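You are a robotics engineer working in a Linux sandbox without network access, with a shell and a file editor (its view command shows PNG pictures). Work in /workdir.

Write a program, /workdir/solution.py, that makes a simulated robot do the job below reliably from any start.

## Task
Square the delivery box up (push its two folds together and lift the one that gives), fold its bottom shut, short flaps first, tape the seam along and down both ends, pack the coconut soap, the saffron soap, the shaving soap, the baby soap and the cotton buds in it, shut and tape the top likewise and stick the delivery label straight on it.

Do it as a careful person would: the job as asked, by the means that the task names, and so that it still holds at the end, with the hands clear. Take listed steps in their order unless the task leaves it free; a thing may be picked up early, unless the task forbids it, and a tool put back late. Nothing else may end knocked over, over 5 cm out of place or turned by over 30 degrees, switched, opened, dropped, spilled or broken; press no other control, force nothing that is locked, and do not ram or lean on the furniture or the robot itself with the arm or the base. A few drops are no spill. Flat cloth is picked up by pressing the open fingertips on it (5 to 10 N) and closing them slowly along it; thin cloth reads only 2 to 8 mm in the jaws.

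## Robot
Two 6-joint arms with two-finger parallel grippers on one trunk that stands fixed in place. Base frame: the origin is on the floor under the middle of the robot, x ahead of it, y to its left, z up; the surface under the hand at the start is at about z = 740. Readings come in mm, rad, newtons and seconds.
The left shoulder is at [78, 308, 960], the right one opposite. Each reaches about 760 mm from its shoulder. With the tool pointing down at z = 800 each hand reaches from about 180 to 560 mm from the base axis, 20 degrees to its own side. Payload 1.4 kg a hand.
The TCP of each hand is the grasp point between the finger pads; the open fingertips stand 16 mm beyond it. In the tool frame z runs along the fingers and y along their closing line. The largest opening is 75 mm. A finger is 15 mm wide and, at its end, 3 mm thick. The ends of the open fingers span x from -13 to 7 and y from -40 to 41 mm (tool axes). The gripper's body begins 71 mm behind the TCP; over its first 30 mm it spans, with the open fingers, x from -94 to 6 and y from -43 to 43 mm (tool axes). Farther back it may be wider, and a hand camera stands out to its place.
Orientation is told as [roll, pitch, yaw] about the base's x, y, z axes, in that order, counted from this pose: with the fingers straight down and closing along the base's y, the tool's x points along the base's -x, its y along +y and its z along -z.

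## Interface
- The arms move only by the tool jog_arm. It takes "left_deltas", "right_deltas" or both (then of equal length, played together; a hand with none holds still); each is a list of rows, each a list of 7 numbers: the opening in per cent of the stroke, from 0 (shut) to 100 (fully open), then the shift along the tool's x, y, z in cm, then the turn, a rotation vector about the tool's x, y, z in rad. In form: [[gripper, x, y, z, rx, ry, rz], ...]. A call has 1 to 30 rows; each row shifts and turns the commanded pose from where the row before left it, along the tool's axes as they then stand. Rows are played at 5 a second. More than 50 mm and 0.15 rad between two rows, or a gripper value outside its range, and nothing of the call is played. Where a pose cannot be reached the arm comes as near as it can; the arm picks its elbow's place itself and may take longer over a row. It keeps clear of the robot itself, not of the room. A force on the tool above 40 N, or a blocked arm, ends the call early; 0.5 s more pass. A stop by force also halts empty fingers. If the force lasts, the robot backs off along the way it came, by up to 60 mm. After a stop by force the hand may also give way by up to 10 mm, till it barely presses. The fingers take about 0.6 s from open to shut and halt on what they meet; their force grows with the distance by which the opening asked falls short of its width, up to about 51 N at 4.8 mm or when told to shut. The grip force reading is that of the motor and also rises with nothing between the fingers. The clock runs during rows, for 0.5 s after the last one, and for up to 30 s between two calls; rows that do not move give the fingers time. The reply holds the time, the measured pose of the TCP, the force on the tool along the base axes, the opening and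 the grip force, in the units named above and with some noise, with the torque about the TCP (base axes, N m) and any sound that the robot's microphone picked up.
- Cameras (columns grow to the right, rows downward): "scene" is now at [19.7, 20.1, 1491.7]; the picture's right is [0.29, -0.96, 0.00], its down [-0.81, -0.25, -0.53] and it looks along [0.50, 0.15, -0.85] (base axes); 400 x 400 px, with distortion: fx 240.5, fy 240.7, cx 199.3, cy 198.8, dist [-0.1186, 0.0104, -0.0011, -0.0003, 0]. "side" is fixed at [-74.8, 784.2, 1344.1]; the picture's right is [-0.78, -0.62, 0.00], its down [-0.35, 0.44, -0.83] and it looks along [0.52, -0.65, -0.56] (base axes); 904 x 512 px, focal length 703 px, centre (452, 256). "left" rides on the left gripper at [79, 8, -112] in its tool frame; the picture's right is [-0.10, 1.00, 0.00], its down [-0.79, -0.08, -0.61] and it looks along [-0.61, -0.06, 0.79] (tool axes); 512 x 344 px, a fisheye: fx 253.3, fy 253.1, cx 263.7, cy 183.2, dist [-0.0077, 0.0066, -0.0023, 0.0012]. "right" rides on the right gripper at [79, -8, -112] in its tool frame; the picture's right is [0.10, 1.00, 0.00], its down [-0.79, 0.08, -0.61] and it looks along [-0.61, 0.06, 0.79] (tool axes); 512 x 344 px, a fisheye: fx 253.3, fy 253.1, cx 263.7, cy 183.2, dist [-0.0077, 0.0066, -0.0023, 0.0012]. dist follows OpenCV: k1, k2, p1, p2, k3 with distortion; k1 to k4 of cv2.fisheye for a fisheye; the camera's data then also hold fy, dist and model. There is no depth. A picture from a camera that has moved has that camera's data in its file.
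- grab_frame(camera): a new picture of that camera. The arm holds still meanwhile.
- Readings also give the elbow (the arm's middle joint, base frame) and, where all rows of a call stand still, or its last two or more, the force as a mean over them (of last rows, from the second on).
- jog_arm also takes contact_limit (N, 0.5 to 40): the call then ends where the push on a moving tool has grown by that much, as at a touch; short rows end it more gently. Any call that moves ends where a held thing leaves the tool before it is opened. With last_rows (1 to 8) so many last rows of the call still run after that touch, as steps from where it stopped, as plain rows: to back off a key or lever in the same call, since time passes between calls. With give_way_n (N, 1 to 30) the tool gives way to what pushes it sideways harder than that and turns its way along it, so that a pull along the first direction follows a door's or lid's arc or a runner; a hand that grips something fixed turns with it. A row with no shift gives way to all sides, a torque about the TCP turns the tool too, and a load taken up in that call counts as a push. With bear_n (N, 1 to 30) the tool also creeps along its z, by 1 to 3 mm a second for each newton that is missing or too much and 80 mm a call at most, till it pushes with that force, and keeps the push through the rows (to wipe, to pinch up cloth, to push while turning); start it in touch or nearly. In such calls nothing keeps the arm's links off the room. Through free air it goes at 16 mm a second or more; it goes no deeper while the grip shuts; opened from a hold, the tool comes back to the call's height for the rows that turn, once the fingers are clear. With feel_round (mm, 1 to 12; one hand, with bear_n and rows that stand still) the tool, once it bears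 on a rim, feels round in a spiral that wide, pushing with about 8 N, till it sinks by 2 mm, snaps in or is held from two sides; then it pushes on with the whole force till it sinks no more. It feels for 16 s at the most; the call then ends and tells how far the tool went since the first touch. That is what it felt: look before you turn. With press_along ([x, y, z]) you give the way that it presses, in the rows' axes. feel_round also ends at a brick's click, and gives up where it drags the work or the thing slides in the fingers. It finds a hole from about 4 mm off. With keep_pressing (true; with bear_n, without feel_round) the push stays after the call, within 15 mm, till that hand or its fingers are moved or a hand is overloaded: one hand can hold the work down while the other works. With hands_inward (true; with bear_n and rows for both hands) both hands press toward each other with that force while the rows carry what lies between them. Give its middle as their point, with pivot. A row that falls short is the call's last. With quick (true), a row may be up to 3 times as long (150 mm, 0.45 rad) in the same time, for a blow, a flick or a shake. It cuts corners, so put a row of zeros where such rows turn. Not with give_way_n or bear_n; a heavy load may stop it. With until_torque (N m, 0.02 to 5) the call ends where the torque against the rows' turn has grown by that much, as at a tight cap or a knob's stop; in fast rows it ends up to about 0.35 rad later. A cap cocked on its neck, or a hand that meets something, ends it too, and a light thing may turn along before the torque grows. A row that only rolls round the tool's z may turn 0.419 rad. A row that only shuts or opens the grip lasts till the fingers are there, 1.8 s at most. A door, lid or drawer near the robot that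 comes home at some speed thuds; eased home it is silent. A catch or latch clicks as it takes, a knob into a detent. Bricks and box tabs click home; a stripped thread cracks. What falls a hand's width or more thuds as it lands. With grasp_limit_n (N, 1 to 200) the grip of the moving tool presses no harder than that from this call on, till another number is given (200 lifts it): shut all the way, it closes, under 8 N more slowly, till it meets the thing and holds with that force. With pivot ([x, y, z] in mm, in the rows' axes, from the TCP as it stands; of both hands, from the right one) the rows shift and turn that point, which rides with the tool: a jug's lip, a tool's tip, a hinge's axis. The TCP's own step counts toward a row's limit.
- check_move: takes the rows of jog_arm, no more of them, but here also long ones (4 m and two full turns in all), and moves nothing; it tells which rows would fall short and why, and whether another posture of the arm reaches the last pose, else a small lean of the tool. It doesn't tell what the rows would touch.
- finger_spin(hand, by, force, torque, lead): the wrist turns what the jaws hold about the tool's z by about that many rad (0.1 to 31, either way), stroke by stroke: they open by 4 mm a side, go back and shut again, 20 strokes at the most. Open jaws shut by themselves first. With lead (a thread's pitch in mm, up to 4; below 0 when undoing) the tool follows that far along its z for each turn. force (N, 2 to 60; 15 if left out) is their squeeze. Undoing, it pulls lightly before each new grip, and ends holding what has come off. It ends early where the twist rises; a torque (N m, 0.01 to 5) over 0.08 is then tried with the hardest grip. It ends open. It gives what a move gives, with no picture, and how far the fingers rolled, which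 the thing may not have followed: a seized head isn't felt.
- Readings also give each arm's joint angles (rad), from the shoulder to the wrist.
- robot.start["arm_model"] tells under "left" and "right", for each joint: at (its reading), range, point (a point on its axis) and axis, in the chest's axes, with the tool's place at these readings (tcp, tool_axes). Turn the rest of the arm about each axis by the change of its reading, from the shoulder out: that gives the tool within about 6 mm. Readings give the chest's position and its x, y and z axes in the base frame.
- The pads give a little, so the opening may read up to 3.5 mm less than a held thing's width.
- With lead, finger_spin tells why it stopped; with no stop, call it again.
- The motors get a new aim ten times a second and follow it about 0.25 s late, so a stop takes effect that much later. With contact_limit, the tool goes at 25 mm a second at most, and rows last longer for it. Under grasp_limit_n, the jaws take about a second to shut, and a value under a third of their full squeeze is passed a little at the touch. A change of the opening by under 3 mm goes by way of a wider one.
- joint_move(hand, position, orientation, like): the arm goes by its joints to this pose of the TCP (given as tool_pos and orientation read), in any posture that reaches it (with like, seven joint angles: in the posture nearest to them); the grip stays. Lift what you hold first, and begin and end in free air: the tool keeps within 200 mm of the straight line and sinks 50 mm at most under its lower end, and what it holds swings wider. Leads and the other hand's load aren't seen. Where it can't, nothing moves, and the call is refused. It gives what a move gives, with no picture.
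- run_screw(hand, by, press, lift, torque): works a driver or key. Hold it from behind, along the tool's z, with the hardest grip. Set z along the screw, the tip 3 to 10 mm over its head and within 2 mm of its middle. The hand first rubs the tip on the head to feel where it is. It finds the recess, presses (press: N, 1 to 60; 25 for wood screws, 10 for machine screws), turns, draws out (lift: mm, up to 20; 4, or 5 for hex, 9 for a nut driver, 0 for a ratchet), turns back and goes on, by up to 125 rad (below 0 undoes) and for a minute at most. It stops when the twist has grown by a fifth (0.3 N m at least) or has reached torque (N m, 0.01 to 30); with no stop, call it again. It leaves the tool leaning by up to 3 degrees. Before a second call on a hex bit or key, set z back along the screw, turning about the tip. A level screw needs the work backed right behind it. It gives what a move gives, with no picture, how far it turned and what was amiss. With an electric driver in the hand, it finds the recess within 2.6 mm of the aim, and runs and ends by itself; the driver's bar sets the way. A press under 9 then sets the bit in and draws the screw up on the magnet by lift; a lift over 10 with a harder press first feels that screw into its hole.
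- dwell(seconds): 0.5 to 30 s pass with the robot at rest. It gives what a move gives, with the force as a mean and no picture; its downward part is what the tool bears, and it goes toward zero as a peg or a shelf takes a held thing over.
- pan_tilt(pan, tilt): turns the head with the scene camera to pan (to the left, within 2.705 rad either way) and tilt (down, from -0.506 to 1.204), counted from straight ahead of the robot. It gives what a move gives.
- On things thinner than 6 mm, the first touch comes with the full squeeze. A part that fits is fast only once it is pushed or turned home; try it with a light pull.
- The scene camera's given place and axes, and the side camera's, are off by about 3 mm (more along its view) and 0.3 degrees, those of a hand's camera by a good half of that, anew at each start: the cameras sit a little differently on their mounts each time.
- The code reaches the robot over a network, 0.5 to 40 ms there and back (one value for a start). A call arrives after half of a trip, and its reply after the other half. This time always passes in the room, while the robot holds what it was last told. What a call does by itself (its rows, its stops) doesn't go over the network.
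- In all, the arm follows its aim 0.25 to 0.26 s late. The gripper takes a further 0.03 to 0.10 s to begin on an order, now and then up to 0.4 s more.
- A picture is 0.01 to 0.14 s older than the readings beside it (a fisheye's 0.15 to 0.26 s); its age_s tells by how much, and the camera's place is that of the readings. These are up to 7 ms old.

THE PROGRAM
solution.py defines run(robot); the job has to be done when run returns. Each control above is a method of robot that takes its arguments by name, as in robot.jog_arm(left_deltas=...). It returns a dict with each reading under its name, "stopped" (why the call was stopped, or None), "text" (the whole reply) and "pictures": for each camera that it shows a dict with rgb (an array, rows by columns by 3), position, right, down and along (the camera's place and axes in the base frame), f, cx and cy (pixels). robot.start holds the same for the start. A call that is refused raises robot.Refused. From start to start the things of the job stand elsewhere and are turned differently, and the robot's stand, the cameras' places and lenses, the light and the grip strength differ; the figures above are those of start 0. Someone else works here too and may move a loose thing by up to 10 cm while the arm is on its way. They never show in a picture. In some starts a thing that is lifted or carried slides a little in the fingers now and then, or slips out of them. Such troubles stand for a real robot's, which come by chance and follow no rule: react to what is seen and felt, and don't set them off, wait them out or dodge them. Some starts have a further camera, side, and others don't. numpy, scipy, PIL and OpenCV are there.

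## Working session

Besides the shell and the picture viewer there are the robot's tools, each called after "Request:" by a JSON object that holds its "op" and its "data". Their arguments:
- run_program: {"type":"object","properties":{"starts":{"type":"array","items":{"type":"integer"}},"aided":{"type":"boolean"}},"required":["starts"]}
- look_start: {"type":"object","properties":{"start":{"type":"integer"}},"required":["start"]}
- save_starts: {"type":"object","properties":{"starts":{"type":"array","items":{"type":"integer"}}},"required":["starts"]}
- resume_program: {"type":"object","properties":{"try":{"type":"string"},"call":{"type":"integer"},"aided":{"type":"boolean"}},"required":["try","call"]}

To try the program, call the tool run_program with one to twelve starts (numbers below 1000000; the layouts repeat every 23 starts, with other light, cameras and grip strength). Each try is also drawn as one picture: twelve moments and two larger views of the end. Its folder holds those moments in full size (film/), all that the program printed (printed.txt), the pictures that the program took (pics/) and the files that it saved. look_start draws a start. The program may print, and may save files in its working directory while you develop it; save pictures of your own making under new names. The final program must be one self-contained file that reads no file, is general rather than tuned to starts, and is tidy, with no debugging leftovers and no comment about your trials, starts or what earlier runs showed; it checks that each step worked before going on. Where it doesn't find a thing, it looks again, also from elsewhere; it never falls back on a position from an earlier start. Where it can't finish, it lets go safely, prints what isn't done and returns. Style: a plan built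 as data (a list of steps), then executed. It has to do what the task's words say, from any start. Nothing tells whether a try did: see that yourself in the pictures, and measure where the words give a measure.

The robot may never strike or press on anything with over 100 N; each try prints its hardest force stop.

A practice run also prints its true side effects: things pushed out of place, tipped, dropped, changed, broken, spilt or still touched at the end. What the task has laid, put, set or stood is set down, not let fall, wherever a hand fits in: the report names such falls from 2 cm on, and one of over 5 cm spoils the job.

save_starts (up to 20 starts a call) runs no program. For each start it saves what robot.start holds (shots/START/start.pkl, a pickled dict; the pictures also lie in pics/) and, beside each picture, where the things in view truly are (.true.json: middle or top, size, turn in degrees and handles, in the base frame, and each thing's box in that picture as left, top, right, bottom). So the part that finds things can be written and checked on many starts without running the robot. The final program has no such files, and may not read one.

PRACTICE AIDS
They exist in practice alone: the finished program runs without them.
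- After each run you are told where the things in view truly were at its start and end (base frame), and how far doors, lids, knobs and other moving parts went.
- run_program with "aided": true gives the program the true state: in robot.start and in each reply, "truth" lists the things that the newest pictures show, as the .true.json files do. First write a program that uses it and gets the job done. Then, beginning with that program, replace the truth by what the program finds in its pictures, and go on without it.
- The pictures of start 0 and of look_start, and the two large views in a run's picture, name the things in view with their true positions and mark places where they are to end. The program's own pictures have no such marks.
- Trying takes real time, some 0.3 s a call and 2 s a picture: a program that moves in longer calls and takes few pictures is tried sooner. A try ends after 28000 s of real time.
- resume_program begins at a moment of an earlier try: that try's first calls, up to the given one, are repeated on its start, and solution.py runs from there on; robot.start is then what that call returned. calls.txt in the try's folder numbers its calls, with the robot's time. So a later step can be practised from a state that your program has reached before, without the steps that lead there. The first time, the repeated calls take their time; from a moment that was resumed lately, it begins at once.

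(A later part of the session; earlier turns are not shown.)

```bash
cd /workdir && cat src/d_rig.py
```

```text
from c_body import *

# ----------------------------------------------------------------------------------------------
# Moving the soft arms
# ----------------------------------------------------------------------------------------------

TIP = vec(0, 0, 16)
STROKE = 75.0
SOFTNESS = 1 / vec(90, 90, 90, 10, 10, 9)
UNREAD_FLEX = vec(0.11, 0.11, 0.11, 0.035, 0.035, 0.035)
FRICTION = vec(0.6, 0.6, 0.6, 0.06, 0.06, 0.06)
MOST_TRIM = vec(9, 9, 9, 3, 3, 2)
FIXED = {
    "table": [block(np.eye(4), (0, -1500, 500), (1500, 1500, TABLE))],
    "trunk": [block(np.eye(4), (-90, -448, 830), (190, 448, 897)), block(np.eye(4), (-90, -50, 890), (15, 50, 1560))],
}


class Trouble(Exception):
    """A step did not go as it should."""


class Stopped(Trouble):
    """A move ended early."""


class Aim:
    """Where the tool is truly to be, and the force with which its point `at` is to push there."""

    trim = np.zeros(6)

    def __init__(self, T, push=(0, 0, 0), at=TIP, trim=trim):
        self.pose, self.push, self.at, self.trim = T, np.asarray(push, float), at, trim

    def toward(self, other, s):
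        return Aim(blend(self.pose, other.pose, s), self.push + s * (other.push - self.push),
                   other.at if other.push.any() else self.at, self.trim + s * (other.trim - self.trim))


def tip_at(point, R, push=(0, 0, 0)):
    return Aim(pose(point, R) @ pose(-TIP), push)


class Arm:
    """One arm: its errors, its load and what it was last told."""

    def __init__(self, hand, reply):
        self.hand = hand
        self.zeros, self.stand = np.zeros(6), np.eye(4)
        self.weight, self.weight_at, self.carried = 0.0, np.zeros(3), None
        self.read(reply)
        self.command, self.opening, self.aim = self.reading, self.gap, Aim(self.reading)

    def read(self, reply):
        turn = Rotation.from_euler("xyz", reply[self.hand + "_orientation"]).as_matrix()
        self.reading = pose(reply[self.hand + "_tool_pos"], turn @ np.diag([-1.0, 1.0, -1.0]))
        self.gap = min(STROKE, max(0.0, reply[self.hand + "_finger_gap"]))
        self.angles = joints_from_reading(self.hand, reply[self.hand + "_joint angles"])

    def carry(self, weight=0.0, at=(0, 0, 0), balls=None):
        self.weight, self.weight_at, self.carried = weight, vec(*at), balls

    def balls(self, gap=None):
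        return hand_balls(max(self.gap, self.opening) if gap is None else gap, self.carried)

    def body(self, postures, gap=None):
        centres, radii = arm_balls(self.hand, postures, self.balls(gap))
        return apply(self.stand, centres), radii

    def posture_for(self, T):
        return inverse(self.hand, inv(self.stand) @ T)

    def pose_for(self, posture):
        return self.stand @ forward(self.hand, posture)

    def lag(self):
        return inverse(self.hand, self.command)[0] - inverse(self.hand, self.reading)[0]

    def posture(self):
        return inverse(self.hand, self.reading)[0] + self.zeros - UNREAD_FLEX * self.lag()

    def tool(self):
        return self.pose_for(self.posture())

    def tip(self):
        return apply(self.tool(), TIP)

    def levers(self, posture, at):
        """Joint torques for each newton along the base axes at a point of the tool."""
        T, points, axes, _ = chain(self.hand, posture)
        return np.cross(axes, apply(T, at) - points) / 1000

    def order(self, aim):
        """The command that brings the tool to the aim."""
        posture, margin = self.posture_for(aim.pose)
        if margin < -0.03:
            raise Trouble(f"the {self.hand} hand cannot reach {aim.pose[:3, 3].round()}")
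        torque = aim.trim.copy()
        if aim.push.any():
            torque += self.levers(posture, aim.at) @ aim.push
        if self.weight:
            torque += self.levers(posture, self.weight_at)[:, 2] * self.weight
        told = posture - self.zeros + SOFTNESS * (1 + UNREAD_FLEX) * torque
        return forward(self.hand, np.clip(told, COMMAND_LOW, COMMAND_HIGH))

    def torques(self):
        """What the joints bear beyond the load, from how far they give way."""
        return self.lag() / SOFTNESS - self.levers(self.posture(), self.weight_at)[:, 2] * self.weight

    def push(self, at=TIP, along=None):
        """The likeliest force with which the tool pushes, mainly along a direction where one is known."""
        spread = 900 * np.eye(3) if along is None else 900 * np.outer(along, along) + 0.5 * np.eye(3)
        levers = self.levers(self.posture(), at)
        return spread @ levers.T @ np.linalg.solve(levers @ spread @ levers.T + np.diag(FRICTION ** 2), self.torques())

    def trimmed(self, aim):
        """The aim, with the torques added that now hold the tool off its course."""
        trim, pressing = self.torques(), aim if aim.push.any() else self.aim
        if pressing.push.any():
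            along = unit(pressing.push)
            trim = trim - self.levers(self.posture(), pressing.at) @ along * (self.push(pressing.at, along) @ along)
        return Aim(aim.pose, aim.push, aim.at, trim / max(1, np.abs(trim / MOST_TRIM).max()))


COMMAND_LOW = np.maximum(JOINT_LOW + 0.004, vec(-9, -9, 0.3, -9, -9, -9))
COMMAND_HIGH = JOINT_HIGH - 0.004


class Rig:
    """The robot, with moves that keep clear of the known things."""

    def __init__(self, robot):
        self.robot = robot
        self.arms = {hand: Arm(hand, robot.start) for hand in SIDE}
        self.things = dict(FIXED)
        self.random = np.random.default_rng(0)

    def call(self, control, **arguments):
        reply = getattr(self.robot, control)(**arguments)
        if "t" in reply:
            for arm in self.arms.values():
                arm.read(reply)
        return reply

    def wait(self, seconds):
        self.call("dwell", seconds=seconds)

    def play(self, tracks, **options):
        """Plays, for each hand, a list of (aim, command) pairs, one to a row."""
        count = max(len(track) for track in tracks.values())
        for first in range(0, count, 30):
            rows = {}
            for hand, track in tracks.items():
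                arm, rows[hand + "_deltas"] = self.arms[hand], []
                for index in range(first, min(count, first + 30)):
                    arm.aim, command = track[min(index, len(track) - 1)]
                    change, arm.command = inv(arm.command) @ command, command
                    row = np.r_[100 * arm.opening / STROKE, change[:3, 3] / 10, rotvec(change)]
                    rows[hand + "_deltas"].append(row.tolist())
            reply = self.call("jog_arm", **rows, **options)
            if reply["stopped"] or "out of reach" in reply["text"]:
                for hand in tracks:
                    arm = self.arms[hand]
                    arm.command = arm.reading
                    arm.aim = Aim(arm.tool())
                raise Stopped(reply["stopped"] or "a hand could not go all the way")

    def follow(self, step=10.0, turn=0.1, **ways):
        """Both hands go straight from aim to aim, in step with each other."""
        ways = {hand: [a if isinstance(a, Aim) else Aim(a) for a in (way if isinstance(way, list) else [way])]
                for hand, way in ways.items()}
        tracks = {hand: [(self.arms[hand].aim, self.arms[hand].command)] for hand in ways}
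        for index in range(max(len(way) for way in ways.values())):
            legs = {hand: (tracks[hand][-1][0], way[min(index, len(way) - 1)]) for hand, way in ways.items()}
            rows = 1.0
            for hand, (start, end) in legs.items():
                far, wide = apart(start.pose, end.pose)
                told_far, told_wide = apart(tracks[hand][-1][1], self.arms[hand].order(end))
                rows = max(rows, far / step, wide / turn, told_far / max(step, 15), told_wide / 0.12)
            rows = math.ceil(rows - 0.05)
            for row in range(1, rows + 1):
                self._add_row(tracks, {hand: start.toward(end, row / rows) for hand, (start, end) in legs.items()})
        self.play({hand: track[1:] for hand, track in tracks.items()})

    def feel(self, step=6.0, **aims):
        """One short move that makes up for whatever held the hands back before it."""
        aims = {hand: aim if isinstance(aim, Aim) else Aim(aim) for hand, aim in aims.items()}
        self.follow(step, **{hand: self.arms[hand].trimmed(aim) for hand, aim in aims.items()})

    def _add_row(self, tracks, aims):
        orders = {hand: (tracks[hand][-1][1], self.arms[hand].order(aim)) for hand, aim in aims.items()}
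        parts = int(max((vec(*apart(*pair)) / (48, 0.145)).max() for pair in orders.values())) + 1
        for hand, (before, after) in orders.items():
            tracks[hand] += [(aims[hand], blend(before, after, (part + 1) / parts)) for part in range(parts)]

    def grip(self, limit=None, **gaps):
        for hand, gap in gaps.items():
            self.arms[hand].opening = gap
        options = {} if limit is None else {"grasp_limit_n": limit}
        self.play({hand: [(self.arms[hand].aim, self.arms[hand].command)] for hand in gaps}, **options)

    def blocks(self, without=()):
        return [b for name, blocks in self.things.items() if name not in without for b in blocks]

    def other(self, hand):
        return self.arms["left" if hand == "right" else "right"]

    def room(self, hand, postures, blocks, beside=None, gap=None, touched=()):
        """Clearance of each ball in each posture; the fingers alone may meet the touched blocks."""
        centres, radii = self.arms[hand].body(postures, gap)
        room = block_distance(blocks, centres)
        if touched:
            rest = slice(2 * len(FINGER_BALLS), None)
            room[:, rest] = np.minimum(room[:, rest], block_distance(touched, centres[:, rest]) + 10)
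        if beside is not None:
            distances = cdist(centres.reshape(-1, 3), beside[0].reshape(-1, 3)) - beside[1]
            room = np.minimum(room, distances.min(1).reshape(room.shape) - 10)
        return room - radii

    def ease(self, hand, poses, blocks, gap=None, beside=None, floor=-np.inf, touched=()):
        """How comfortably the poses are reached: the least of clearance (mm) and joint margin (0.01 rad)."""
        solved = []
        for T in poses:
            solved.append(self.arms[hand].posture_for(T.pose if isinstance(T, Aim) else T))
            if 100 * solved[-1][1] <= floor:
                return 100 * solved[-1][1]
        postures, margins = zip(*solved)
        return min(100 * min(margins), self.room(hand, np.array(postures), blocks, beside, gap, touched).min())

    def route(self, hand, goal, beside, margin=18.0):
        """Postures that lead to the goal clear of everything."""
        arm, blocks = self.arms[hand], self.blocks()
        ends = np.array([arm.posture_for(arm.aim.pose)[0], goal])
        end_room, end_centres = self.room(hand, ends, blocks, beside), arm.body(ends)[0]

        def free(a, b):
            postures = np.linspace(a, b, int(np.abs((b - a) * JOINT_SWEEP).sum() / 14) + 2)
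            for some in (postures[2::5], postures):
                if len(some):
                    gone = np.linalg.norm(arm.body(some)[0][:, None] - end_centres, axis=-1)
                    needed = np.minimum(margin, (end_room - 3 + 0.12 * gone).min(1))
                    if (self.room(hand, some, blocks, beside) < needed).any():
                        return False
            return True

        path = self._search(*ends, free)
        if path is None:
            raise Trouble(f"no free way for the {hand} arm")
        for _ in range(25 if len(path) > 2 else 0):
            first, last = sorted(self.random.uniform(0, len(path) - 1, 2))
            a, b = (path[int(s)] + s % 1 * (path[int(s) + 1] - path[int(s)]) for s in (first, last))
            if int(first) < int(last) and free(a, b):
                path = path[:int(first) + 1] + [a, b] + path[int(last) + 1:]
        return path

    def _search(self, start, goal, free):
        """Grows a tree of postures from either end till the two join."""
        if free(start, goal):
            return [start, goal]
        trees = [[[start]], [[goal]]]
        for attempt in range(1500):
            tree, facing = trees[attempt % 2], trees[1 - attempt % 2]
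            spread = vec(0.4, 0.5, 0.5, 0.6, 0.5, 0.6) * self.random.uniform(0.2, 1 + attempt / 300)
            target = start + self.random.uniform() * (goal - start) + spread * self.random.normal(size=6)
            target = np.clip(target, COMMAND_LOW + 0.12, COMMAND_HIGH - 0.12)
            branch = min(tree, key=lambda path: np.linalg.norm((path[-1] - target) * JOINT_SWEEP))
            far = np.linalg.norm((branch[-1] - target) * JOINT_SWEEP)
            target = branch[-1] + (target - branch[-1]) * min(1, self.random.uniform(40, 250) / far)
            if free(branch[-1], target):
                tree.append(branch + [target])
                nearest = min(facing, key=lambda path: np.linalg.norm((path[-1] - target) * JOINT_SWEEP))
                if free(target, nearest[-1]):
                    return (tree[-1] + nearest[::-1])[::1 - 2 * (attempt % 2)]
        return None

    def travel(self, step=40.0, **goals):
        """Takes the hands to their goals through free air, both at once where their ways are apart."""
        standing = {hand: arm.posture() for hand, arm in self.arms.items()}
        paths = {}
        for hand, goal in goals.items():
            arm, other = self.arms[hand], self.other(hand)
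            posture, margin = arm.posture_for(goal.pose if isinstance(goal, Aim) else goal)
            if margin < -0.03:
                raise Trouble(f"the {hand} hand cannot reach its goal")
            paths[hand] = self._paced(arm, self.route(hand, posture, other.body(standing[other.hand])), step)
            standing[hand] = posture
        groups = [[hand] for hand in paths]
        if len(paths) == 2:
            rows = np.arange(max(len(path) for path in paths.values()))
            (a, ra), (b, rb) = (self.arms[h].body(p[np.minimum(rows, len(p) - 1)]) for h, p in paths.items())
            if min((cdist(p, q) - ra[:, None] - rb).min() for p, q in zip(a, b)) > 50:
                groups = [list(paths)]
        for group in groups:
            self.follow(48, 0.145, **{hand: [self.arms[hand].pose_for(q) for q in paths[hand]] for hand in group})

    @staticmethod
    def _paced(arm, path, step):
        """One posture for each row along the path, with a gentle start and end."""
        fine = np.vstack([np.linspace(a, b, 12, endpoint=False) for a, b in zip(path, path[1:])] + [path[-1]])
        poses = [arm.pose_for(q) for q in fine]
        costs = [max(vec(*apart(a, b)) / (step, 0.12 * step / 40)) for a, b in zip(poses, poses[1:])]
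        costs = np.r_[0, np.cumsum(np.maximum(costs, np.abs(np.diff(fine, axis=0)).max(1) / 0.2))]
        speeds = np.r_[0.5, np.ones(math.ceil(max(0, costs[-1] - 1.4))), 0.6, 0.3]
        marks = np.cumsum(speeds) / speeds.sum() * costs[-1]
        return np.column_stack([np.interp(marks, costs, joint) for joint in fine.T])


JOINT_SWEEP = vec(450, 450, 400, 250, 180, 100)


def best_choice(score, low, high, seeds=(), tries=400, enough=np.inf):
    """The values between low and high that score best: a random search that narrows round the leaders."""
    random, low, high = np.random.default_rng(0), vec(*low), vec(*high)
    leaders = []
    for attempt in range(tries):
        if attempt < len(seeds):
            values = np.clip(seeds[attempt], low, high)
        elif attempt < tries // 4:
            values = random.uniform(low, high)
        else:
            left = 1 - attempt / tries
            parent = leaders[int(random.uniform() * left * len(leaders))][1]
            spread = (high - low) * (0.03 + 0.25 * left) * random.uniform(0.2, 1)
            values = np.clip(parent + spread * random.normal(size=len(low)) * (random.uniform(size=len(low)) < 0.6), low, high)
        floor = leaders[-1][0] if len(leaders) == 8 else -np.inf
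        leaders = sorted(leaders + [(score(values, floor), values)], key=lambda leader: -leader[0])[:8]
        if leaders[0][0] >= enough:
            break
    return leaders[0]
```

```bash
cd /workdir && cat dev/y.py
```

```text
"""experiments on top of Rig"""
import sys; sys.path.insert(0,'/workdir/dev')
import x as OLD
from x import pickle,os,glob,json,boxstate,load_view,mont,rectify,grid,layout_blocks,PARK
from d_rig import *
class XRig(Rig):
    n=0
    def call(s,control,**kw):
        r=Rig.call(s,control,**kw); s.n+=1
        if 't' in r: s.t=r['t']; s.last={k:v for k,v in r.items() if k not in('pictures','truth')}
        for t in r.get('truth',[]): s.truth[t['name']]=t
        odd=[l for l in r['text'].split('\n') if not l.startswith(('t:','left_','right_','chest','head','taken','stops so far')) and 'joints allow' not in l]
        if odd or r['stopped']: print('!',s.n,control,r['stopped'] or odd)
        return r
    def look(s,c): return View(s.call('grab_frame',camera=c)['pictures'][c])
    def save(s,name,**kw):
        d=dict(s.__dict__); d.pop('robot'); d['kw']=kw
        pickle.dump(d,open(f'/workdir/dev/ck_{name}.pkl','wb')); print('CK',name,os.path.basename(os.getcwd()),s.n)
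def begin(robot,ck=None,lay=4):
    g=XRig(robot); g.truth={}; OLD.cal4()
    d=pickle.load(open(f'/workdir/dev/ck_{ck}.pkl','rb')) if ck else {}
    if 'arms' in d:
        g.__dict__.update(d)
        if 't' in robot.start:
            for a in g.arms.values(): a.read(robot.start)
        return g
    g.things['stuff']=layout_blocks(pickle.load(open('/workdir/dev/layouts.pkl','rb'))[lay])[2:]+[block(np.eye(4),(690,0,740),(900,500,1010))]
    for h,a in g.arms.items():
        a.zeros,a.stand=OLD.CAL[h]
        if d: a.command=d['cmd'][h]; a.opening=d['grip'][h]*.75; g.n=d['n']
        a.aim=Aim(a.tool())
    return g
def state(g,cams=('side',),say=True):
    s=OLD.state(g,cams,say)
    if s:
        g.fl={**getattr(g,'fl',{}),**s[2]}; g.things['box']=list(carton(s[0],s[1],g.fl).values()); g.B=s[0]; g.corner=s[1]
    return s
def tips(g): print('   ',*[f'{h} {a.tip().round(1)} {a.push().round(1)}' for h,a in g.arms.items()])
def quarter(g,T,xy,hx,hz,off=(0,0),f=4,p0={'left':70,'right':60},de=55,cams=('side',)):
    c=T[:3,3].copy(); yaw=heading(T[:3,1])-np.pi/2
    def W(h,d,out,f,lift=0):
        s=SIDE[h]; u=d/90; z=740+hx*np.sin(d*DEG)+hz*np.cos(d*DEG)+lift
        B=flat_pose(*(c[:2]*(1-u)+vec(*xy)*u),yaw*(1-u),z)@pose(R=rot(Y,d*DEG))
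        return tip_at(apply(B,vec(off[0],s*(73.6+out+4),off[1])),B[:3,:3]@rot(Y,-p0[h]*DEG)@rot(X,-s*de*DEG)@aimed(0,0,-90*DEG),-s*B[:3,1]*f)
    for a in g.arms.values(): a.opening=75
    g.travel(**{h:W(h,0,20,0,10) for h in SIDE})
    g.follow(6,**{h:[W(h,0,0,0),W(h,0,0,f)] for h in SIDE}); state(g,cams); tips(g)
    g.follow(10,**{h:[W(h,d,0,f,10) for d in range(0,46,5)] for h in SIDE}); state(g,cams); tips(g)
    g.follow(10,**{h:[W(h,d,0,f,10) for d in range(50,91,5)]+[W(h,90,0,f,0)] for h in SIDE}); state(g,cams); tips(g)
    g.follow(6,**{h:[W(h,90,0,0),W(h,90,25,0,10)] for h in SIDE}); return state(g,cams)
def upright(g):
    """level frame at the table under the box's middle, x ahead; and hinge height of the short flaps"""
    B=g.B; return flat_pose(*B[:2,3],wrap(heading(B[:3,0]),np.pi),B[2,3])
def short_way(F,e,R,thetas,dy=0):
    W=[]
    for th in thetas:
        r=np.interp(th,[0,90,140],[50,42,36]); t=th*DEG
        W.append(tip_at(apply(F,[e*(101.8-r*np.sin(t)+5*np.cos(t)),dy,47+r*np.cos(t)+4*np.sin(t)]),R))
    return W
def plan_short(g,F,corner,top=135):
    C=carton(F,corner,{('front',1):-10*DEG,('back',1):-10*DEG}); blocks=g.blocks(['box'])+[b for k,b in C.items() if k in ('front','back','left','right',('front',1),('back',1))]
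    res=[]
    for e in (1,-1):
        def P(v): return {h:(e*SIDE[h],aimed(-SIDE[h]*p[0]*DEG,p[1]*DEG,SIDE[h]*p[2]*DEG),SIDE[h]*p[3]) for h,p in zip(SIDE,(v[:4],v[4:]))}
        def score(v,floor):
            s=99;B=[]
            for h,p in P(v).items():
                W=short_way(F,p[0],p[1],(-30,45,90,top),p[2]); s=min(s,g.ease(h,W,blocks,0,floor=floor))
                if s<=floor: return s
                B.append(g.arms[h].body(np.array([g.arms[h].posture_for(w.pose)[0] for w in W]),0))
            return min(s,min((cdist(p,q)-B[0][1][:,None]-B[1][1]).min() for p,q in zip(B[0][0],B[1][0]))-20)
        s,v=best_choice(score,(0,0,-150,-35)*2,(150,55,150,35)*2,tries=900); print(e,round(s),v.round(0),end=' | '); res.append((s,P(v)))
    print(); return max(res,key=lambda r:r[0])[1]
class Fake:
    start=pickle.load(open('/workdir/shots/4/start.pkl','rb'))
LAY=pickle.load(open('/workdir/dev/layouts.pkl','rb'))
SPIRAL=[(-22,75,0,0),(-6,60,0,0),(8,51,1,1),(20,42,1.5,2),(30,30,1.5,3),(37,15,0.5,3.5),(38,0,0,3.5),(36,-20,0,3),(34,-42,0,3)]
def spiral(F,e,R,dy=0,S=SPIRAL): return [tip_at(apply(F,[e*(101.8-u),dy,47+w]),R,F[:3,:3]@vec(-e*fx,0,-fz)) for u,w,fx,fz in S]
def plan_one(g,F,e):
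    C=carton(F,g.corner); blocks=g.blocks(['box'])+[b for k,b in C.items() if k in ('front','back',('front',1),('back',1))]
    res=[]
    for h in SIDE:
        o=g.other(h); bes=o.body(o.posture())
        R=lambda p:aimed(-SIDE[h]*p[0]*DEG,p[1]*DEG,SIDE[h]*p[2]*DEG)
        def score(p,floor):
            W=spiral(F,e,R(p)); s=g.ease(h,W[::4],blocks,0,bes,floor)
            return s if s<floor else min(s,15+g.ease(h,W[-1:],[C['left'],C['right']],0))
        s,v=best_choice(score,(0,0,-150),(150,55,150),tries=250); print(h,e,round(s),v.round(0),end=' | '); res.append((s,h,R(v)))
    print(); return max(res,key=lambda r:r[0])[1:]
def arcway(F,e,R,thetas,f=4.5,dy=0,r=59):
    n=F[:3,:3]@vec(-e,0,-1); cs=[R@vec(a,b,0) for a in (-7,7) for b in (-3,3)]; W=[]
    for th in thetas:
        t=th*DEG; nn=F[:3,:3]@vec(-e*np.cos(t),0,-np.sin(t)); c=max(cs,key=lambda c:c@n); c=c-F[:3,1]*(c@F[:3,1])
        off=1.8+max(0,11.5*np.sin(30*DEG-t)); u,w=r*np.sin(t)-off*np.cos(t),r*np.cos(t)+off*np.sin(t)
        W.append(tip_at(apply(F,[e*(101.8-u),dy,47+w])-c,R,-Z*f))
    return W
def foldway(F,e,R,thetas,dy=0,r=52):
    n=F[:3,:3]@vec(-e,0,-1); c=max([R@vec(a,b,0) for a in (-7,7) for b in (-3,3)],key=lambda c:c@n); c=c-F[:3,1]*(c@F[:3,1]); W=[]
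    for th in thetas:
        t=th*DEG; rr=np.interp(th,[0,60,90,135],[r+4,r,r-8,r]); u,w=rr*np.sin(t)-1.8*np.cos(t),rr*np.cos(t)+1.8*np.sin(t)
        W.append(tip_at(apply(F,[e*(101.8-u),dy,47+w])-c,R,F[:3,:3]@vec(-e*np.cos(t),0,-np.sin(t))*np.interp(th,[0,35],[0,2.4])))
    return W
def plan_held(g,F,e,mode='pinch',tries=500):
    C=carton(F); others=g.blocks(['box']); res=[]
    for h in SIDE:
        o=g.other(h).hand; s=SIDE[o]; side='back' if s>0 else 'front'
        R=lambda p:rot(X,-SIDE[h]*p[0]*DEG)@rot(Y,-p[1]*DEG)@aimed(0,0,SIDE[h]*p[2]*DEG)
        def H(p):
            if mode=='pinch': return F@pose((0,s*71.8,50.6),rot(X,-s*0*DEG))@pose((p[4],0,58),rot(Y,-p[5]*DEG)@aimed(0,0))
            return tip_at(apply(F,(-e*112,s*p[7],30)),rot(X,-s*p[4]*DEG)@rot(Y,-p[5]*DEG)@aimed(0,0,s*p[6]*DEG)).pose
        def score(p,floor):
            if mode=='pinch': v=g.ease(o,[H(p)],others,0,None,floor,list(C.values()))
            else: v=min(g.ease(o,[H(p)],others,0,None,floor),30+3*g.ease(o,[H(p)],list(C.values()),0,None,floor))
            if v<=floor: return v
            W=foldway(F,e,R(p),(-25,45,90,135),p[3]*SIDE[h]); bes=g.arms[o].body(g.arms[o].posture_for(H(p))[0],0)
            v=min(v,g.ease(h,W,others,0,bes,floor))
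            if v<=floor: return v
            return min(v,18+g.ease(h,W,[C['front',1],C['back',1],C['left'],C['right']],0))
        lo,hi=((-85,-20),(85,80)) if mode=='pinch' else ((0,-30,-120,-10),(80,80,120,10))
        sc,v=best_choice(score,(-20,-20,-120,-20)+lo,(40,60,120,20)+hi,tries=tries); print(h,e,round(sc),v.round(0),end=' | '); res.append((sc,h,R(v),v[3]*SIDE[h],H(v)))
    print(); return max(res,key=lambda r:r[0])[1:]
def foldway(F,e,R,thetas,dy=0,r=54,give=7):
    n=F[:3,:3]@vec(-e,0,-1); c=max([R@vec(a,b,0) for a in (-7,7) for b in (-3,3)],key=lambda c:c@n); c=c-F[:3,1]*(c@F[:3,1]); W=[]
    for th in thetas:
        t=th*DEG; f=np.interp(th,[0,15],[0,3.0]); u,w=r*np.sin(t)-1.8*np.cos(t)+give*f*np.cos(t)*(1 if th<90 else .5),r*np.cos(t)+1.8*np.sin(t)
        W.append(tip_at(apply(F,[e*(101.8-u),dy,47+w])-c,R,F[:3,:3]@vec(-e*np.cos(t),0,-np.sin(t))*f))
    return W
def plan_held(g,F,e,tries=500,hands=SIDE):
    C=carton(F); others=g.blocks(['box']); res=[]
    for h in hands:
        o=g.other(h).hand; s=SIDE[o]; side='back' if s>0 else 'front'
        R=lambda p:rot(X,-SIDE[h]*p[0]*DEG)@rot(Y,-p[1]*DEG)@aimed(0,0,SIDE[h]*p[2]*DEG)
        H=lambda p:F@pose((p[4],s*71.8,50.6+58),rot(Y,-p[5]*DEG)@aimed(0,0))
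        def score(p,floor):
            v=g.ease(o,[H(p)],others,50,None,floor,list(C.values()))
            if v<=floor: return v
            v=min(v,10+g.ease(o,[H(p)],[C['left',1],C['right',1]],50))
            if v<=floor: return v
            W=foldway(F,e,R(p),(-25,45,90,135),p[3]*SIDE[h]); bes=g.arms[o].body(g.arms[o].posture_for(H(p))[0],0)
            v=min(v,g.ease(h,W,others,0,bes,floor))
            if v<=floor: return v
            return min(v,18+g.ease(h,W,[C['front',1],C['back',1],C['left'],C['right']],0))
        sc,v=best_choice(score,(-20,-20,-120,-20,-85,-20),(40,60,120,20,85,80),tries=tries); print(h,e,round(sc),v.round(0),end=' | '); res.append((sc,h,R(v),v[3]*SIDE[h],H(v)))
    print(); return max(res,key=lambda r:r[0])[1:]
def pairway(F,h,thetas,half=71.8,hz=50.6,lean=35,pitch=20,roll=0,f=3.5,r=50,dx=0):
    s=SIDE[h]; R=F[:3,:3]@rot(X,-s*lean*DEG)@rot(Y,-pitch*DEG)@aimed(0,0,s*roll*DEG); W=[]
    for th in thetas:
        ff=f
        if isinstance(th,tuple): th,ff=th
        t=th*DEG; n=F[:3,:3]@vec(0,-s*np.cos(t),-np.sin(t)); c=max([R@vec(a,b,0) for a in (-7,7) for b in (-3,3)],key=lambda c:c@n)@n
        W.append(tip_at(apply(F,[dx,s*(half-r*np.sin(t)),hz+r*np.cos(t)])-n*(c+1.8),R,n*np.interp(th,[0,15],[0,ff])))
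    return W
def pair_aim(F,h,R,th,f,half=71.8,hz=50.6,r=56,dx=0):
    s=SIDE[h]; t=th*DEG; n=F[:3,:3]@vec(0,-s*np.cos(t),-np.sin(t)); c=max([R@vec(a,b,0) for a in (-7,7) for b in (-3,3)],key=lambda c:c@n)@n
    return tip_at(apply(F,[dx,s*(half-r*np.sin(t)),hz+r*np.cos(t)])-n*(c+1.8),R,n*f),n
def pair_fold(g,F,R,thetas,f0=0,say=True,**kw):
    f={h:f0 for h in R}
    for th in thetas:
        A={h:pair_aim(F,h,R[h],th,f[h],**kw) for h in R}
        g.follow(6,**{h:A[h][0] for h in R})
        for h in R: f[h]=max(0,g.arms[h].push()@A[h][1])
        if say: print('    ',th,*[f"{(g.arms[h].tip()-apply(A[h][0].pose,TIP)).round()} {g.arms[h].push().round(1)} f={f[h]:.1f}" for h in R])
def pair_R(F,lean=35,pitch=20,roll=0): return {h:F[:3,:3]@rot(X,-s*lean*DEG)@rot(Y,-pitch*DEG)@aimed(0,0,s*roll*DEG) for h,s in SIDE.items()}
FB=hand_balls(0)[:2*len(FINGER_BALLS)]
def faim(H,R,th,r,f=0):
    t=th*DEG; n=H[:3,:3]@vec(np.cos(t),0,-np.sin(t)); a=H[:3,:3]@vec(np.sin(t),0,np.cos(t))
    c=(FB[:,:3]-TIP)@R.T; on=(c@a+r<FLAP+3); d=(c@n+FB[:,3])[on].max()
    return tip_at(H[:3,3]+a*r-n*(d+1.8),R,n*f),d,n
def hinges(F,kind):
    half,hz,base=(101.8,47,0) if kind=='short' else (71.8,50.6,np.pi/2)
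    return dict(zip(SIDE,sorted([F@pose(R=rot(Z,base+k*np.pi))@pose((-half,0,hz)) for k in (0,1)],key=lambda H:-H[1,3])))
def fR(H,h,p,th,top):
    u=np.interp(th,(-20,45,90,top+1),(0,.5,.85,1)); sg=SIDE[h]
    return H[:3,:3]@rot(Y,-(p[0]+u*(p[2]-p[0]))*DEG)@rot(X,sg*(p[1]+u*(p[3]-p[1]))*DEG)@aimed(0,0,sg*p[4]*DEG)
def plan_pair(g,F,kind,top,tries=1200):
    C=carton(F); fixed=g.blocks(['box']); Hs=hinges(F,kind); side=[C['front',1],C['back',1]] if kind=='short' else []
    def score(v,floor):
        s=99;B=[]
        for h,p in zip(SIDE,(v[:5],v[5:])):
            W=[]
            for th in (-20,45,90,top):
                T,d,n=faim(Hs[h],fR(Hs[h],h,p,th,top),th,52); W.append(T.pose); s=min(s,2*(19-d))
            s=min(s,g.ease(h,W,fixed,0,floor=floor))
            if s<=floor: return s
            if side: s=min(s,8+g.ease(h,W,side,0))
            if s<=floor: return s
            B.append(g.arms[h].body(np.array([g.arms[h].posture_for(w)[0] for w in W]),0))
        return min(s,min((cdist(p,q)-B[0][1][:,None]-B[1][1]).min() for p,q in zip(B[0][0],B[1][0]))-12)
    s,v=best_choice(score,(0,-20,-10,-20,-170)*2,(50,60,40,50,170)*2,tries=tries,enough=22); print(kind,round(s),v.round(0))
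    P=dict(zip(SIDE,(v[:5],v[5:])))
    return lambda h,th,f=0,r=52:faim(Hs[h],fR(Hs[h],h,P[h],th,top),th,r,f)
def servo(g,W,thetas,f0=0,fmax=99,say=True):
    f={h:f0 for h in SIDE}
    for th in thetas:
        A={h:W(h,th,f[h]) for h in SIDE}
        g.follow(6,**{h:A[h][0] for h in SIDE})
        for h in SIDE: f[h]=min(fmax,max(0,g.arms[h].push()@A[h][2]))
        if say: print('    ',th,*[f"{(g.arms[h].tip()-apply(A[h][0].pose,TIP)).round()} {g.arms[h].push().round(1)} f={f[h]:.1f}" for h in SIDE])
def yawto(g,psi,xy=None):
    F=upright(g); p0=heading(F[:3,0]); xy=F[:2,3] if xy is None else vec(*xy)
    def W(h,u,out,f):
        s=SIDE[h]; B=flat_pose(*(F[:2,3]*(1-u)+xy*u),p0*(1-u)+psi*DEG*u,F[2,3])
        return tip_at(apply(B,(0,s*(77+out),0)),rot(X,-s*55*DEG)@rot(Y,-25*DEG)@aimed(0,0),-s*B[:3,1]*f)
    g.travel(**{h:W(h,0,20,0) for h in SIDE})
    g.follow(6,**{h:[W(h,0,0,0)]+[W(h,u,0,3) for u in np.linspace(0,1,8)]+[W(h,1,0,0),W(h,1,20,0)] for h in SIDE})
def carry(g,B0,B1,half,f=7,wall=73.6,span=(60,25),tries=600,cams=()):
    """B: frame at the box's middle, y across the gripped walls"""
    fixed=g.blocks(['box']); corners=np.array([(a,b,c) for a in(-1,1) for b in (-1,1) for c in (-1,1)])*half
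    def at(u,lift):
        B=blend(B0,B1,u); return shifted(B,Z*(TABLE+lift-apply(B,corners)[:,2].min()))
    def W(v,h,B,out=0,f=0):
        s=SIDE[h]; p=v[2:5] if s>0 else v[5:]
        R=rot(Y,-p[0]*DEG)@rot(X,-s*p[1]*DEG)@aimed(0,0,np.sign(p[2])*90*DEG)
        return tip_at(apply(B,vec(v[0],s*(wall+out+7*np.cos(p[1]*DEG)),v[1])),B[:3,:3]@R,-s*B[:3,1]*f)
    Bs=[at(u,0) for u in (0,1,.5)]
    def score(v,floor):
        s=99;Q=[]
        for h in SIDE:
            w=[W(v,h,B) for B in Bs]; s=min(s,g.ease(h,w,fixed,75,floor=floor))
            if s<=floor: return s
            for B,a in zip(Bs,w): s=min(s,g.ease(h,[a],fixed[:1],75,touched=[(B,vec(*half))]))
        return s
    s,v=best_choice(score,(-span[0],-span[1])+(-20,35,-1)*2,span+(110,70,1)*2,tries=tries,enough=25); print('carry',round(s),v.round(0))
    for a in g.arms.values(): a.opening=75
    g.travel(**{h:W(v,h,at(0,5),20) for h in SIDE})
    g.follow(6,**{h:[W(v,h,at(0,0)),W(v,h,at(0,0),0,f)] for h in SIDE})
    g.follow(12,**{h:[W(v,h,at(u,10),0,f) for u in np.linspace(0,1,13)] for h in SIDE})
    g.follow(6,**{h:[W(v,h,at(1,0),0,f),W(v,h,at(1,0)),W(v,h,at(1,5),20)] for h in SIDE})
def pinch_carry(g,F0,F1,ks=(1,3)):
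    fixed=g.blocks(['box']); res=[]
    for h in SIDE:
        for k,(half,hz) in enumerate(((101.8,47),(71.8,50.6))*2):
            for flip in (90,-90)*(k in ks):
                G=lambda p:pose(R=rot(Z,k*np.pi/2))@pose((-half,p[0],hz+58),rot(X,p[1]*DEG)@aimed(0,0,flip*DEG))
                def score(p,floor): return g.ease(h,[shifted(blend(F0,F1,u),Z*z)@G(p) for u,z in((0,35),(1,35),(.5,12))],fixed,50,floor=floor)
                s,v=best_choice(score,(-25,-60),(25,60),tries=40); res.append((s,h,G(v),k,v))
    s,h,G,k,v=max(res,key=lambda r:r[0]); print('pinch',round(s),h,k,v)
    g.arms[h].opening=50; g.travel(**{h:shifted(F0@G,Z*35)}); g.follow(**{h:F0@G}); g.grip(**{h:0})
    g.follow(12,0.07,**{h:[shifted(blend(F0,F1,u),Z*14)@G for u in np.linspace(0,1,10)]+[F1@G]}); g.grip(**{h:40}); g.follow(**{h:shifted(F1@G,Z*35)})
    g.things['box']=list(carton(F1).values()); g.travel(**{h:PARK[h]})
def plan_open(g,F,kind,top,gap=50):
    Hs=hinges(F,kind); fixed=g.blocks(['box'])
    def W(h,th,f=0,r=52): return faim(Hs[h],Hs[h][:3,:3]@rot(Y,-np.interp(th,(0,90,top+1),(60,45,36))*DEG)@aimed(0,0),th,r,f)
    print('open',[round(g.ease(h,[W(h,t)[0]],fixed,gap)) for h in SIDE for t in (-20,45,90,top)])
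    return W
def state(g,cams=('side',),say=True):
    s=OLD.state(g,cams,say)
    if not s and 'delivery box' in g.truth:
        t=g.truth['delivery box']; B=flat_pose(*t['centre'][:2],t['yaw']*DEG,t['centre'][2])@pose((0,71.8,0))
        s=(B,g.corner,{(n.split()[2],1 if 'bottom' in n else -1):o['now']*DEG for n,o in g.truth.items() if n.endswith('flap')}); print('few',B[:3,3],t['yaw'],{k:v/DEG for k,v in s[2].items()})
    if s:
        g.fl={**getattr(g,'fl',{}),**s[2]}; g.things['box']=list(carton(s[0],s[1],g.fl).values()); g.B=s[0]; g.corner=s[1]
    return s
GG=OLD.GG; ROLLER=vec(141,-50,0)
GUNB=np.vstack([beads((-140,-17.5,0,17),(-35,-17.5,0,17),5),[(38+27*np.cos(a),8+27*np.sin(a),0,31) for a in np.arange(6)*np.pi/3],(100,-32,0,28),beads((134,-42,-14,17),(134,-42,14,17),3)])
RAT=apply(inv(GG),ROLLER)
def take_gun(g,lay=4):
    l=LAY[lay]; G=flat_pose(*l['gun'][:2],l['gun'][2]*DEG,769); T=G@GG@pose(R=rot(X,18*DEG)); a=g.arms['right']
    a.opening=45; g.travel(right=T@pose((0,0,-60))); g.follow(right=T); g.grip(right=0); print('gun gap',a.gap)
    a.carry(3.86,(81,-21,-3),np.c_[apply(inv(GG),GUNB[:,:3]),GUNB[:,3]]); g.things['stuff']=g.things['stuff'][:1]+g.things['stuff'][3:]
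    g.follow(right=shifted(T,vec(-40,0,90))); g.gunT=T
def gaim(F,x,z,pitch,push=(0,0,0),y=0): return Aim(F@OLD.gunat((x,y,z),pitch),F[:3,:3]@vec(*push),RAT)
def tape_point(s,out=0):
    """s: way along the tape from the middle of the top (negative: far); gives roller centre, inward normal"""
    a=abs(s); r=12.5; e=-np.sign(s) or 1
    if a<=103.6: p,t=vec(a,52.4),0
    elif a<=123.6: p,t=vec(103.6,52.4),(a-103.6)/20*np.pi/2
    else: p,t=vec(103.6,52.4-(a-123.6)),np.pi/2
    n=vec(np.sin(t),np.cos(t)); p=p+n*(r+out)
    return e*p[0],p[1],-vec(e*n[0],0,n[1])
def taim(F,s,pitch,f=0,out=0,pull=0):
    x,z,n=tape_point(s,out); return gaim(F,x,z,pitch,n*f+np.cross(Y,n)*pull)
def roller(g,F): a=g.arms['right']; print('    roller',apply(inv(F)@a.tool(),RAT).round(1),a.push(RAT).round(1),'left',apply(inv(F),g.arms['left'].tip()).round(1),g.arms['left'].push().round(1))
def plan_hold(g,F,ways,xr=(-80,-30)):
    r=g.arms['right']; bes=r.body(np.array([r.posture_for(w.pose)[0] for w in ways]),25); bes=(bes[0],np.tile(bes[1],len(ways))); fixed=g.blocks(['box'])
    H=lambda p,z=0,f=(0,0,0):tip_at(apply(F,(p[0],0,52.4+z+7*np.sin(p[2]*DEG))),F[:3,:3]@aimed(p[1]*DEG,p[2]*DEG),F[:3,:3]@vec(*f))
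    s,v=best_choice(lambda p,fl:g.ease('left',[H(p),H(p,60)],fixed,60,bes,fl),(xr[0],-50,20),(xr[1],10,70),tries=120); print('hold',round(s),v.round())
    return lambda *a:H(v,*a)
class Dry:
    """kinematic stand-in: goes where it is told"""
    def __init__(s,ck):
        d=pickle.load(open(f'/workdir/dev/ck_{ck}.pkl','rb')); s.T={h:a.command for h,a in d['arms'].items()}; s.gap={h:a.opening for h,a in d['arms'].items()}; s.t=0; s.start=s.reply(); XRig.save=lambda *a,**k:None
    def reply(s):
        r=dict(t=s.t,stopped=None,text='t:')
        for h,T in s.T.items():
            r[h+'_tool_pos']=T[:3,3]; r[h+'_orientation']=Rotation.from_matrix(T[:3,:3]@np.diag([-1.,1,-1])).as_euler('xyz'); r[h+'_finger_gap']=s.gap[h]; r[h+'_finger_force']=0; r[h+'_joint angles']=joints_as_reading(h,inverse(h,T)[0])
        return r
    def jog_arm(s,**k):
        for h in SIDE:
            for row in k.get(h+'_deltas',[]): s.T[h]=s.T[h]@pose(vec(*row[1:4])*10,rot(row[4:],1)); s.gap[h]=row[0]*.75
        return s.reply()
    def dwell(s,seconds): return s.reply()
    def grab_frame(s,camera): return dict(stopped=None,text='t:',pictures={camera:Fake.start['pictures']['scene']})
CAMT=OLD.CAMT
def view_pose(g,h,target,az,el,dist,tries=200):
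    o=g.other(h); bes=o.body(o.posture()); fixed=g.blocks()
    def P(v):
        d=level(v[0]*DEG)*np.cos(v[1]*DEG)+Z*np.sin(v[1]*DEG)
        return pose(target+d*v[2],tool_axes(-d,-Z)@rot(Z,v[3]*DEG)@rot(X,v[4]*DEG)@rot(Y,v[5]*DEG))@inv(CAMT[h])
    s,v=best_choice(lambda v,fl:g.ease(h,[P(v)],fixed,None,bes,fl),(az[0],el[0],dist[0],-120,-20,-25),(az[1],el[1],dist[1],120,0,25),tries=tries,enough=30); print('view',round(s),v.round())
    return P(v)
def slide(g,h,aims,F=None,most=12,gain=1.0):
    a=g.arms[h]
    for A in aims:
        f=a.push(A.at)
        if A.push.any(): n=unit(A.push); f=f-n*(f@n)
        f=f*min(gain,most/max(1e-6,np.linalg.norm(f)))
        g.follow(6,**{h:Aim(A.pose,A.push+f,A.at)})
        if F is not None: print('    want',apply(inv(F)@A.pose,A.at).round(),'is',apply(inv(F)@a.tool(),A.at).round(1),(a.push(A.at)@F[:3,:3]).round(1))
def roll(g,F,aims,hold=None,most=12,gain=1.0):
    a=g.arms['right']; l=g.arms['left']
    for A in aims:
        f=a.push(A.at)
        if A.push.any(): n=unit(A.push); f=f-n*(f@n)
        f=A.push+f*min(gain,most/max(1e-6,np.linalg.norm(f)))
        w=dict(right=Aim(A.pose,f,A.at))
        if hold is not None: w['left']=Aim(hold.pose,hold.push-f*(1,1,0))
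        g.follow(6,**w)
        print('    want',apply(inv(F)@A.pose,A.at).round(),'is',apply(inv(F)@a.tool(),A.at).round(),(a.push(A.at)@F[:3,:3]).round(1),*([] if hold is None else ['L',apply(inv(F),l.tip()).round(),(l.push()@F[:3,:3]).round()]))
def plan_hold2(g,F,ways):
    r=g.arms['right']; bes=r.body(np.array([r.posture_for(w.pose)[0] for w in ways]),25); bes=(bes[0],np.tile(bes[1],len(ways))); fixed=g.blocks(['box'])
    H=lambda p,z=0,f=(0,0,0):tip_at(apply(F,(p[0],p[3],52.4+z+7*np.sin(p[2]*DEG))),F[:3,:3]@aimed(p[1]*DEG,p[2]*DEG,p[4]*DEG),F[:3,:3]@vec(*f))
    s,v=best_choice(lambda p,fl:g.ease('left',[H(p),H(p,40)],fixed,0,bes,fl),(0,-110,10,0,-90),(70,10,50,30,90),tries=300); print('hold',round(s),v.round())
    return lambda *a:H(v,*a)
def plan_hook(g,F,ways,tries=400,say=True):
    r=g.arms['right']; bes=r.body(np.array([r.posture_for(w.pose)[0] for w in ways]),25); bes=(bes[0],np.tile(bes[1],len(ways))); fixed=g.blocks(['box'])
    HB=hand_balls(0)
    def H(p,out=0,f=0):
        R=aimed(p[0]*DEG,p[1]*DEG,p[2]*DEG); c=(HB[:,:3]-TIP)@R.T+(0,8,30); on=(c[:,2]-HB[:,3]<58)&(c[:,1]-HB[:,3]<80); d=(HB[:,3]-c[:,0])[on]
        return tip_at(apply(F,(103.6+out+d.max(),8,30)),F[:3,:3]@R,-F[:3,0]*f),d.max()-(HB[:,3]-c[:,0])[HB[:,2]>0].max()
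    def score(p,fl):
        A,bad=H(p); return min(g.ease('left',[A,H(p,15)[0]],fixed,0,bes,fl),60-20*bad)
    s,v=best_choice(score,(-150,0,-170),(-40,70,170),tries=tries)
    if say: print('hook',round(s),v.round())
    return (lambda *a:H(v,*a)[0]),s
FLANK=vec(7,0,-8)
def plan_edge(g,F,ways,tries=300,say=True):
    r=g.arms['right']; bes=r.body(np.array([r.posture_for(w.pose)[0] for w in ways]),25); bes=(bes[0],np.tile(bes[1],len(ways))); fixed=g.blocks(['box']); box=[(F,vec(103,73,52))]
    def H(p,out=0,f=0):
        R=F[:3,:3]@rot(Y,-p[0]*DEG); n=R@-X
        return Aim(pose(apply(F,(101,4,50))-n*out,R@rot(X,-p[1]*DEG)@aimed(0,0,p[2]*DEG))@pose(-FLANK),n*f/np.cos(p[0]*DEG),FLANK)
    s,v=best_choice(lambda p,fl:g.ease('left',[H(p),H(p,20)],fixed,0,bes,fl,box),(15,-10,-30),(45,55,30),tries=tries)
    if say: print('edge',round(s),v.round())
    return (lambda *a:H(v,*a)),s
def roll(g,F,aims,hold=None):
    a=g.arms['right']; l=g.arms['left']
    for A in aims:
        w=dict(right=A)
        if hold is not None: w['left']=hold(abs(A.push@F[:3,0]))
        g.feel(**w)
        print('  ',apply(inv(F)@A.pose,A.at).round(),apply(inv(F)@a.tool(),A.at).round(),(a.push(A.at,unit(A.push) if A.push.any() else None)@F[:3,:3]).round(1),*([] if hold is None else ['L',apply(inv(F)@l.tool(),w['left'].at).round(),(l.push(w['left'].at)@F[:3,:3]).round()]))
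def flaps(g,cams=('side','scene')):
    s=OLD.state(g,cams)
    if not s: print({n[13:]:(o.get('now'),o['centre']) for n,o in g.truth.items() if n.startswith('delivery box') and 'centre' in o})
    return s
def plan_trap(g,F,top=70,tries=500,say=True):
    fixed=g.blocks(['box']); res=[]
    for h in SIDE:
      o=g.other(h).hand
      for k in (0,1):
        H=F@pose(R=rot(Z,np.pi/2+k*np.pi))@pose((-71.8,0,50.6)); e=np.sign(H[:3,1]@(arm_base(h)-F[:3,3]))
        opp=[block(H,(141,-100,-100),(146,100,71)),block(H,(0,-103,-100),(143,103,-2))]
        A=lambda p,th:H@pose(R=rot(Y,th*DEG))@pose((0,e*88,58),rot(X,-e*p[0]*DEG)@aimed(0,0,np.sign(p[1])*90*DEG))
        B=lambda p,z=0,f=0:tip_at(apply(H,(143.6-p[3],0,z+7*np.sin(p[2]*DEG)-2)),H[:3,:3]@aimed(np.pi,p[2]*DEG),-Z*f)
        def score(p,fl):
            s=g.ease(o,[B(p),B(p,25)],fixed,75,floor=fl)
            if s<=fl: return s
            s=min(s,15+g.ease(o,[B(p)],opp[:1],75))
            bes=g.arms[o].body(g.arms[o].posture_for(B(p).pose)[0],75)
            return min(s,g.ease(h,[A(p,t) for t in (0,top/2,top)],fixed,30,bes,fl,opp))
        s,v=best_choice(score,(30,-1,10,35),(90,1,35,62),tries=tries)
        if say: print('trap',h,k,round(s),v.round(1))
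        res.append((s,h,o,[A(v,t) for t in range(0,top+1,5)],[B(v,30),B(v,-4,8)],H))
    return max(res,key=lambda r:r[0])
def plan_label(g,L,D,tries=300,say=True):
    """L, D: label's middle on the feeder and on the box (x away from the overhang)"""
    fixed=g.blocks(['box','stuff']); st=g.things['stuff']; res=[]
    for h in SIDE:
      for roll in (90,-90):
        G=lambda p:pose((-38,-np.clip(p[0]/60,-1,1)*17,0),aimed(p[0]*DEG,p[1]*DEG,roll*DEG))@pose((0,0,-9))
        def score(p,fl):
            s=g.ease(h,[L@G(p)],fixed+g.things['box'],24,None,fl,st)
            if s<=fl: return s
            return min(s,g.ease(h,[shifted(D@G(p),Z*6)],fixed+st,10,None,fl,g.things['box']))
        s,v=best_choice(score,(-90,50),(90,75),tries=tries)
        if say: print('label',h,roll,round(s),v.round())
        res.append((s,h,G(v)))
    return max(res,key=lambda r:r[0])
def feeder_blocks(L): return [block(L,(-12,-60,-75),(97,60,0)),block(L,(-21,-50,-6),(-12,50,0))]
def labelG(p,roll): return pose((-37,-np.clip(p[0]/60,-1,1)*22,0),rot(Y,p[2]*DEG)@aimed(p[0]*DEG,p[1]*DEG,roll*DEG))@pose((0,0,-9))
def plan_label(g,L,tries=300):
    fixed=g.blocks(['box','stuff']); st=feeder_blocks(L); res=[]
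    for h in SIDE:
      for roll in (90,-90):
        def score(p,fl):
            T=L@labelG(p,roll); s=min(30*abs(T[2,1])-5,g.ease(h,[T],fixed,16,None,fl))
            return s if s<=fl else min(s,3*g.ease(h,[T],st,16))
        s,v=best_choice(score,(-140,20,-30),(140,85,70),tries=tries); res.append((round(s),h,roll,v.round()))
    return sorted(res,key=lambda r:-r[0])
```

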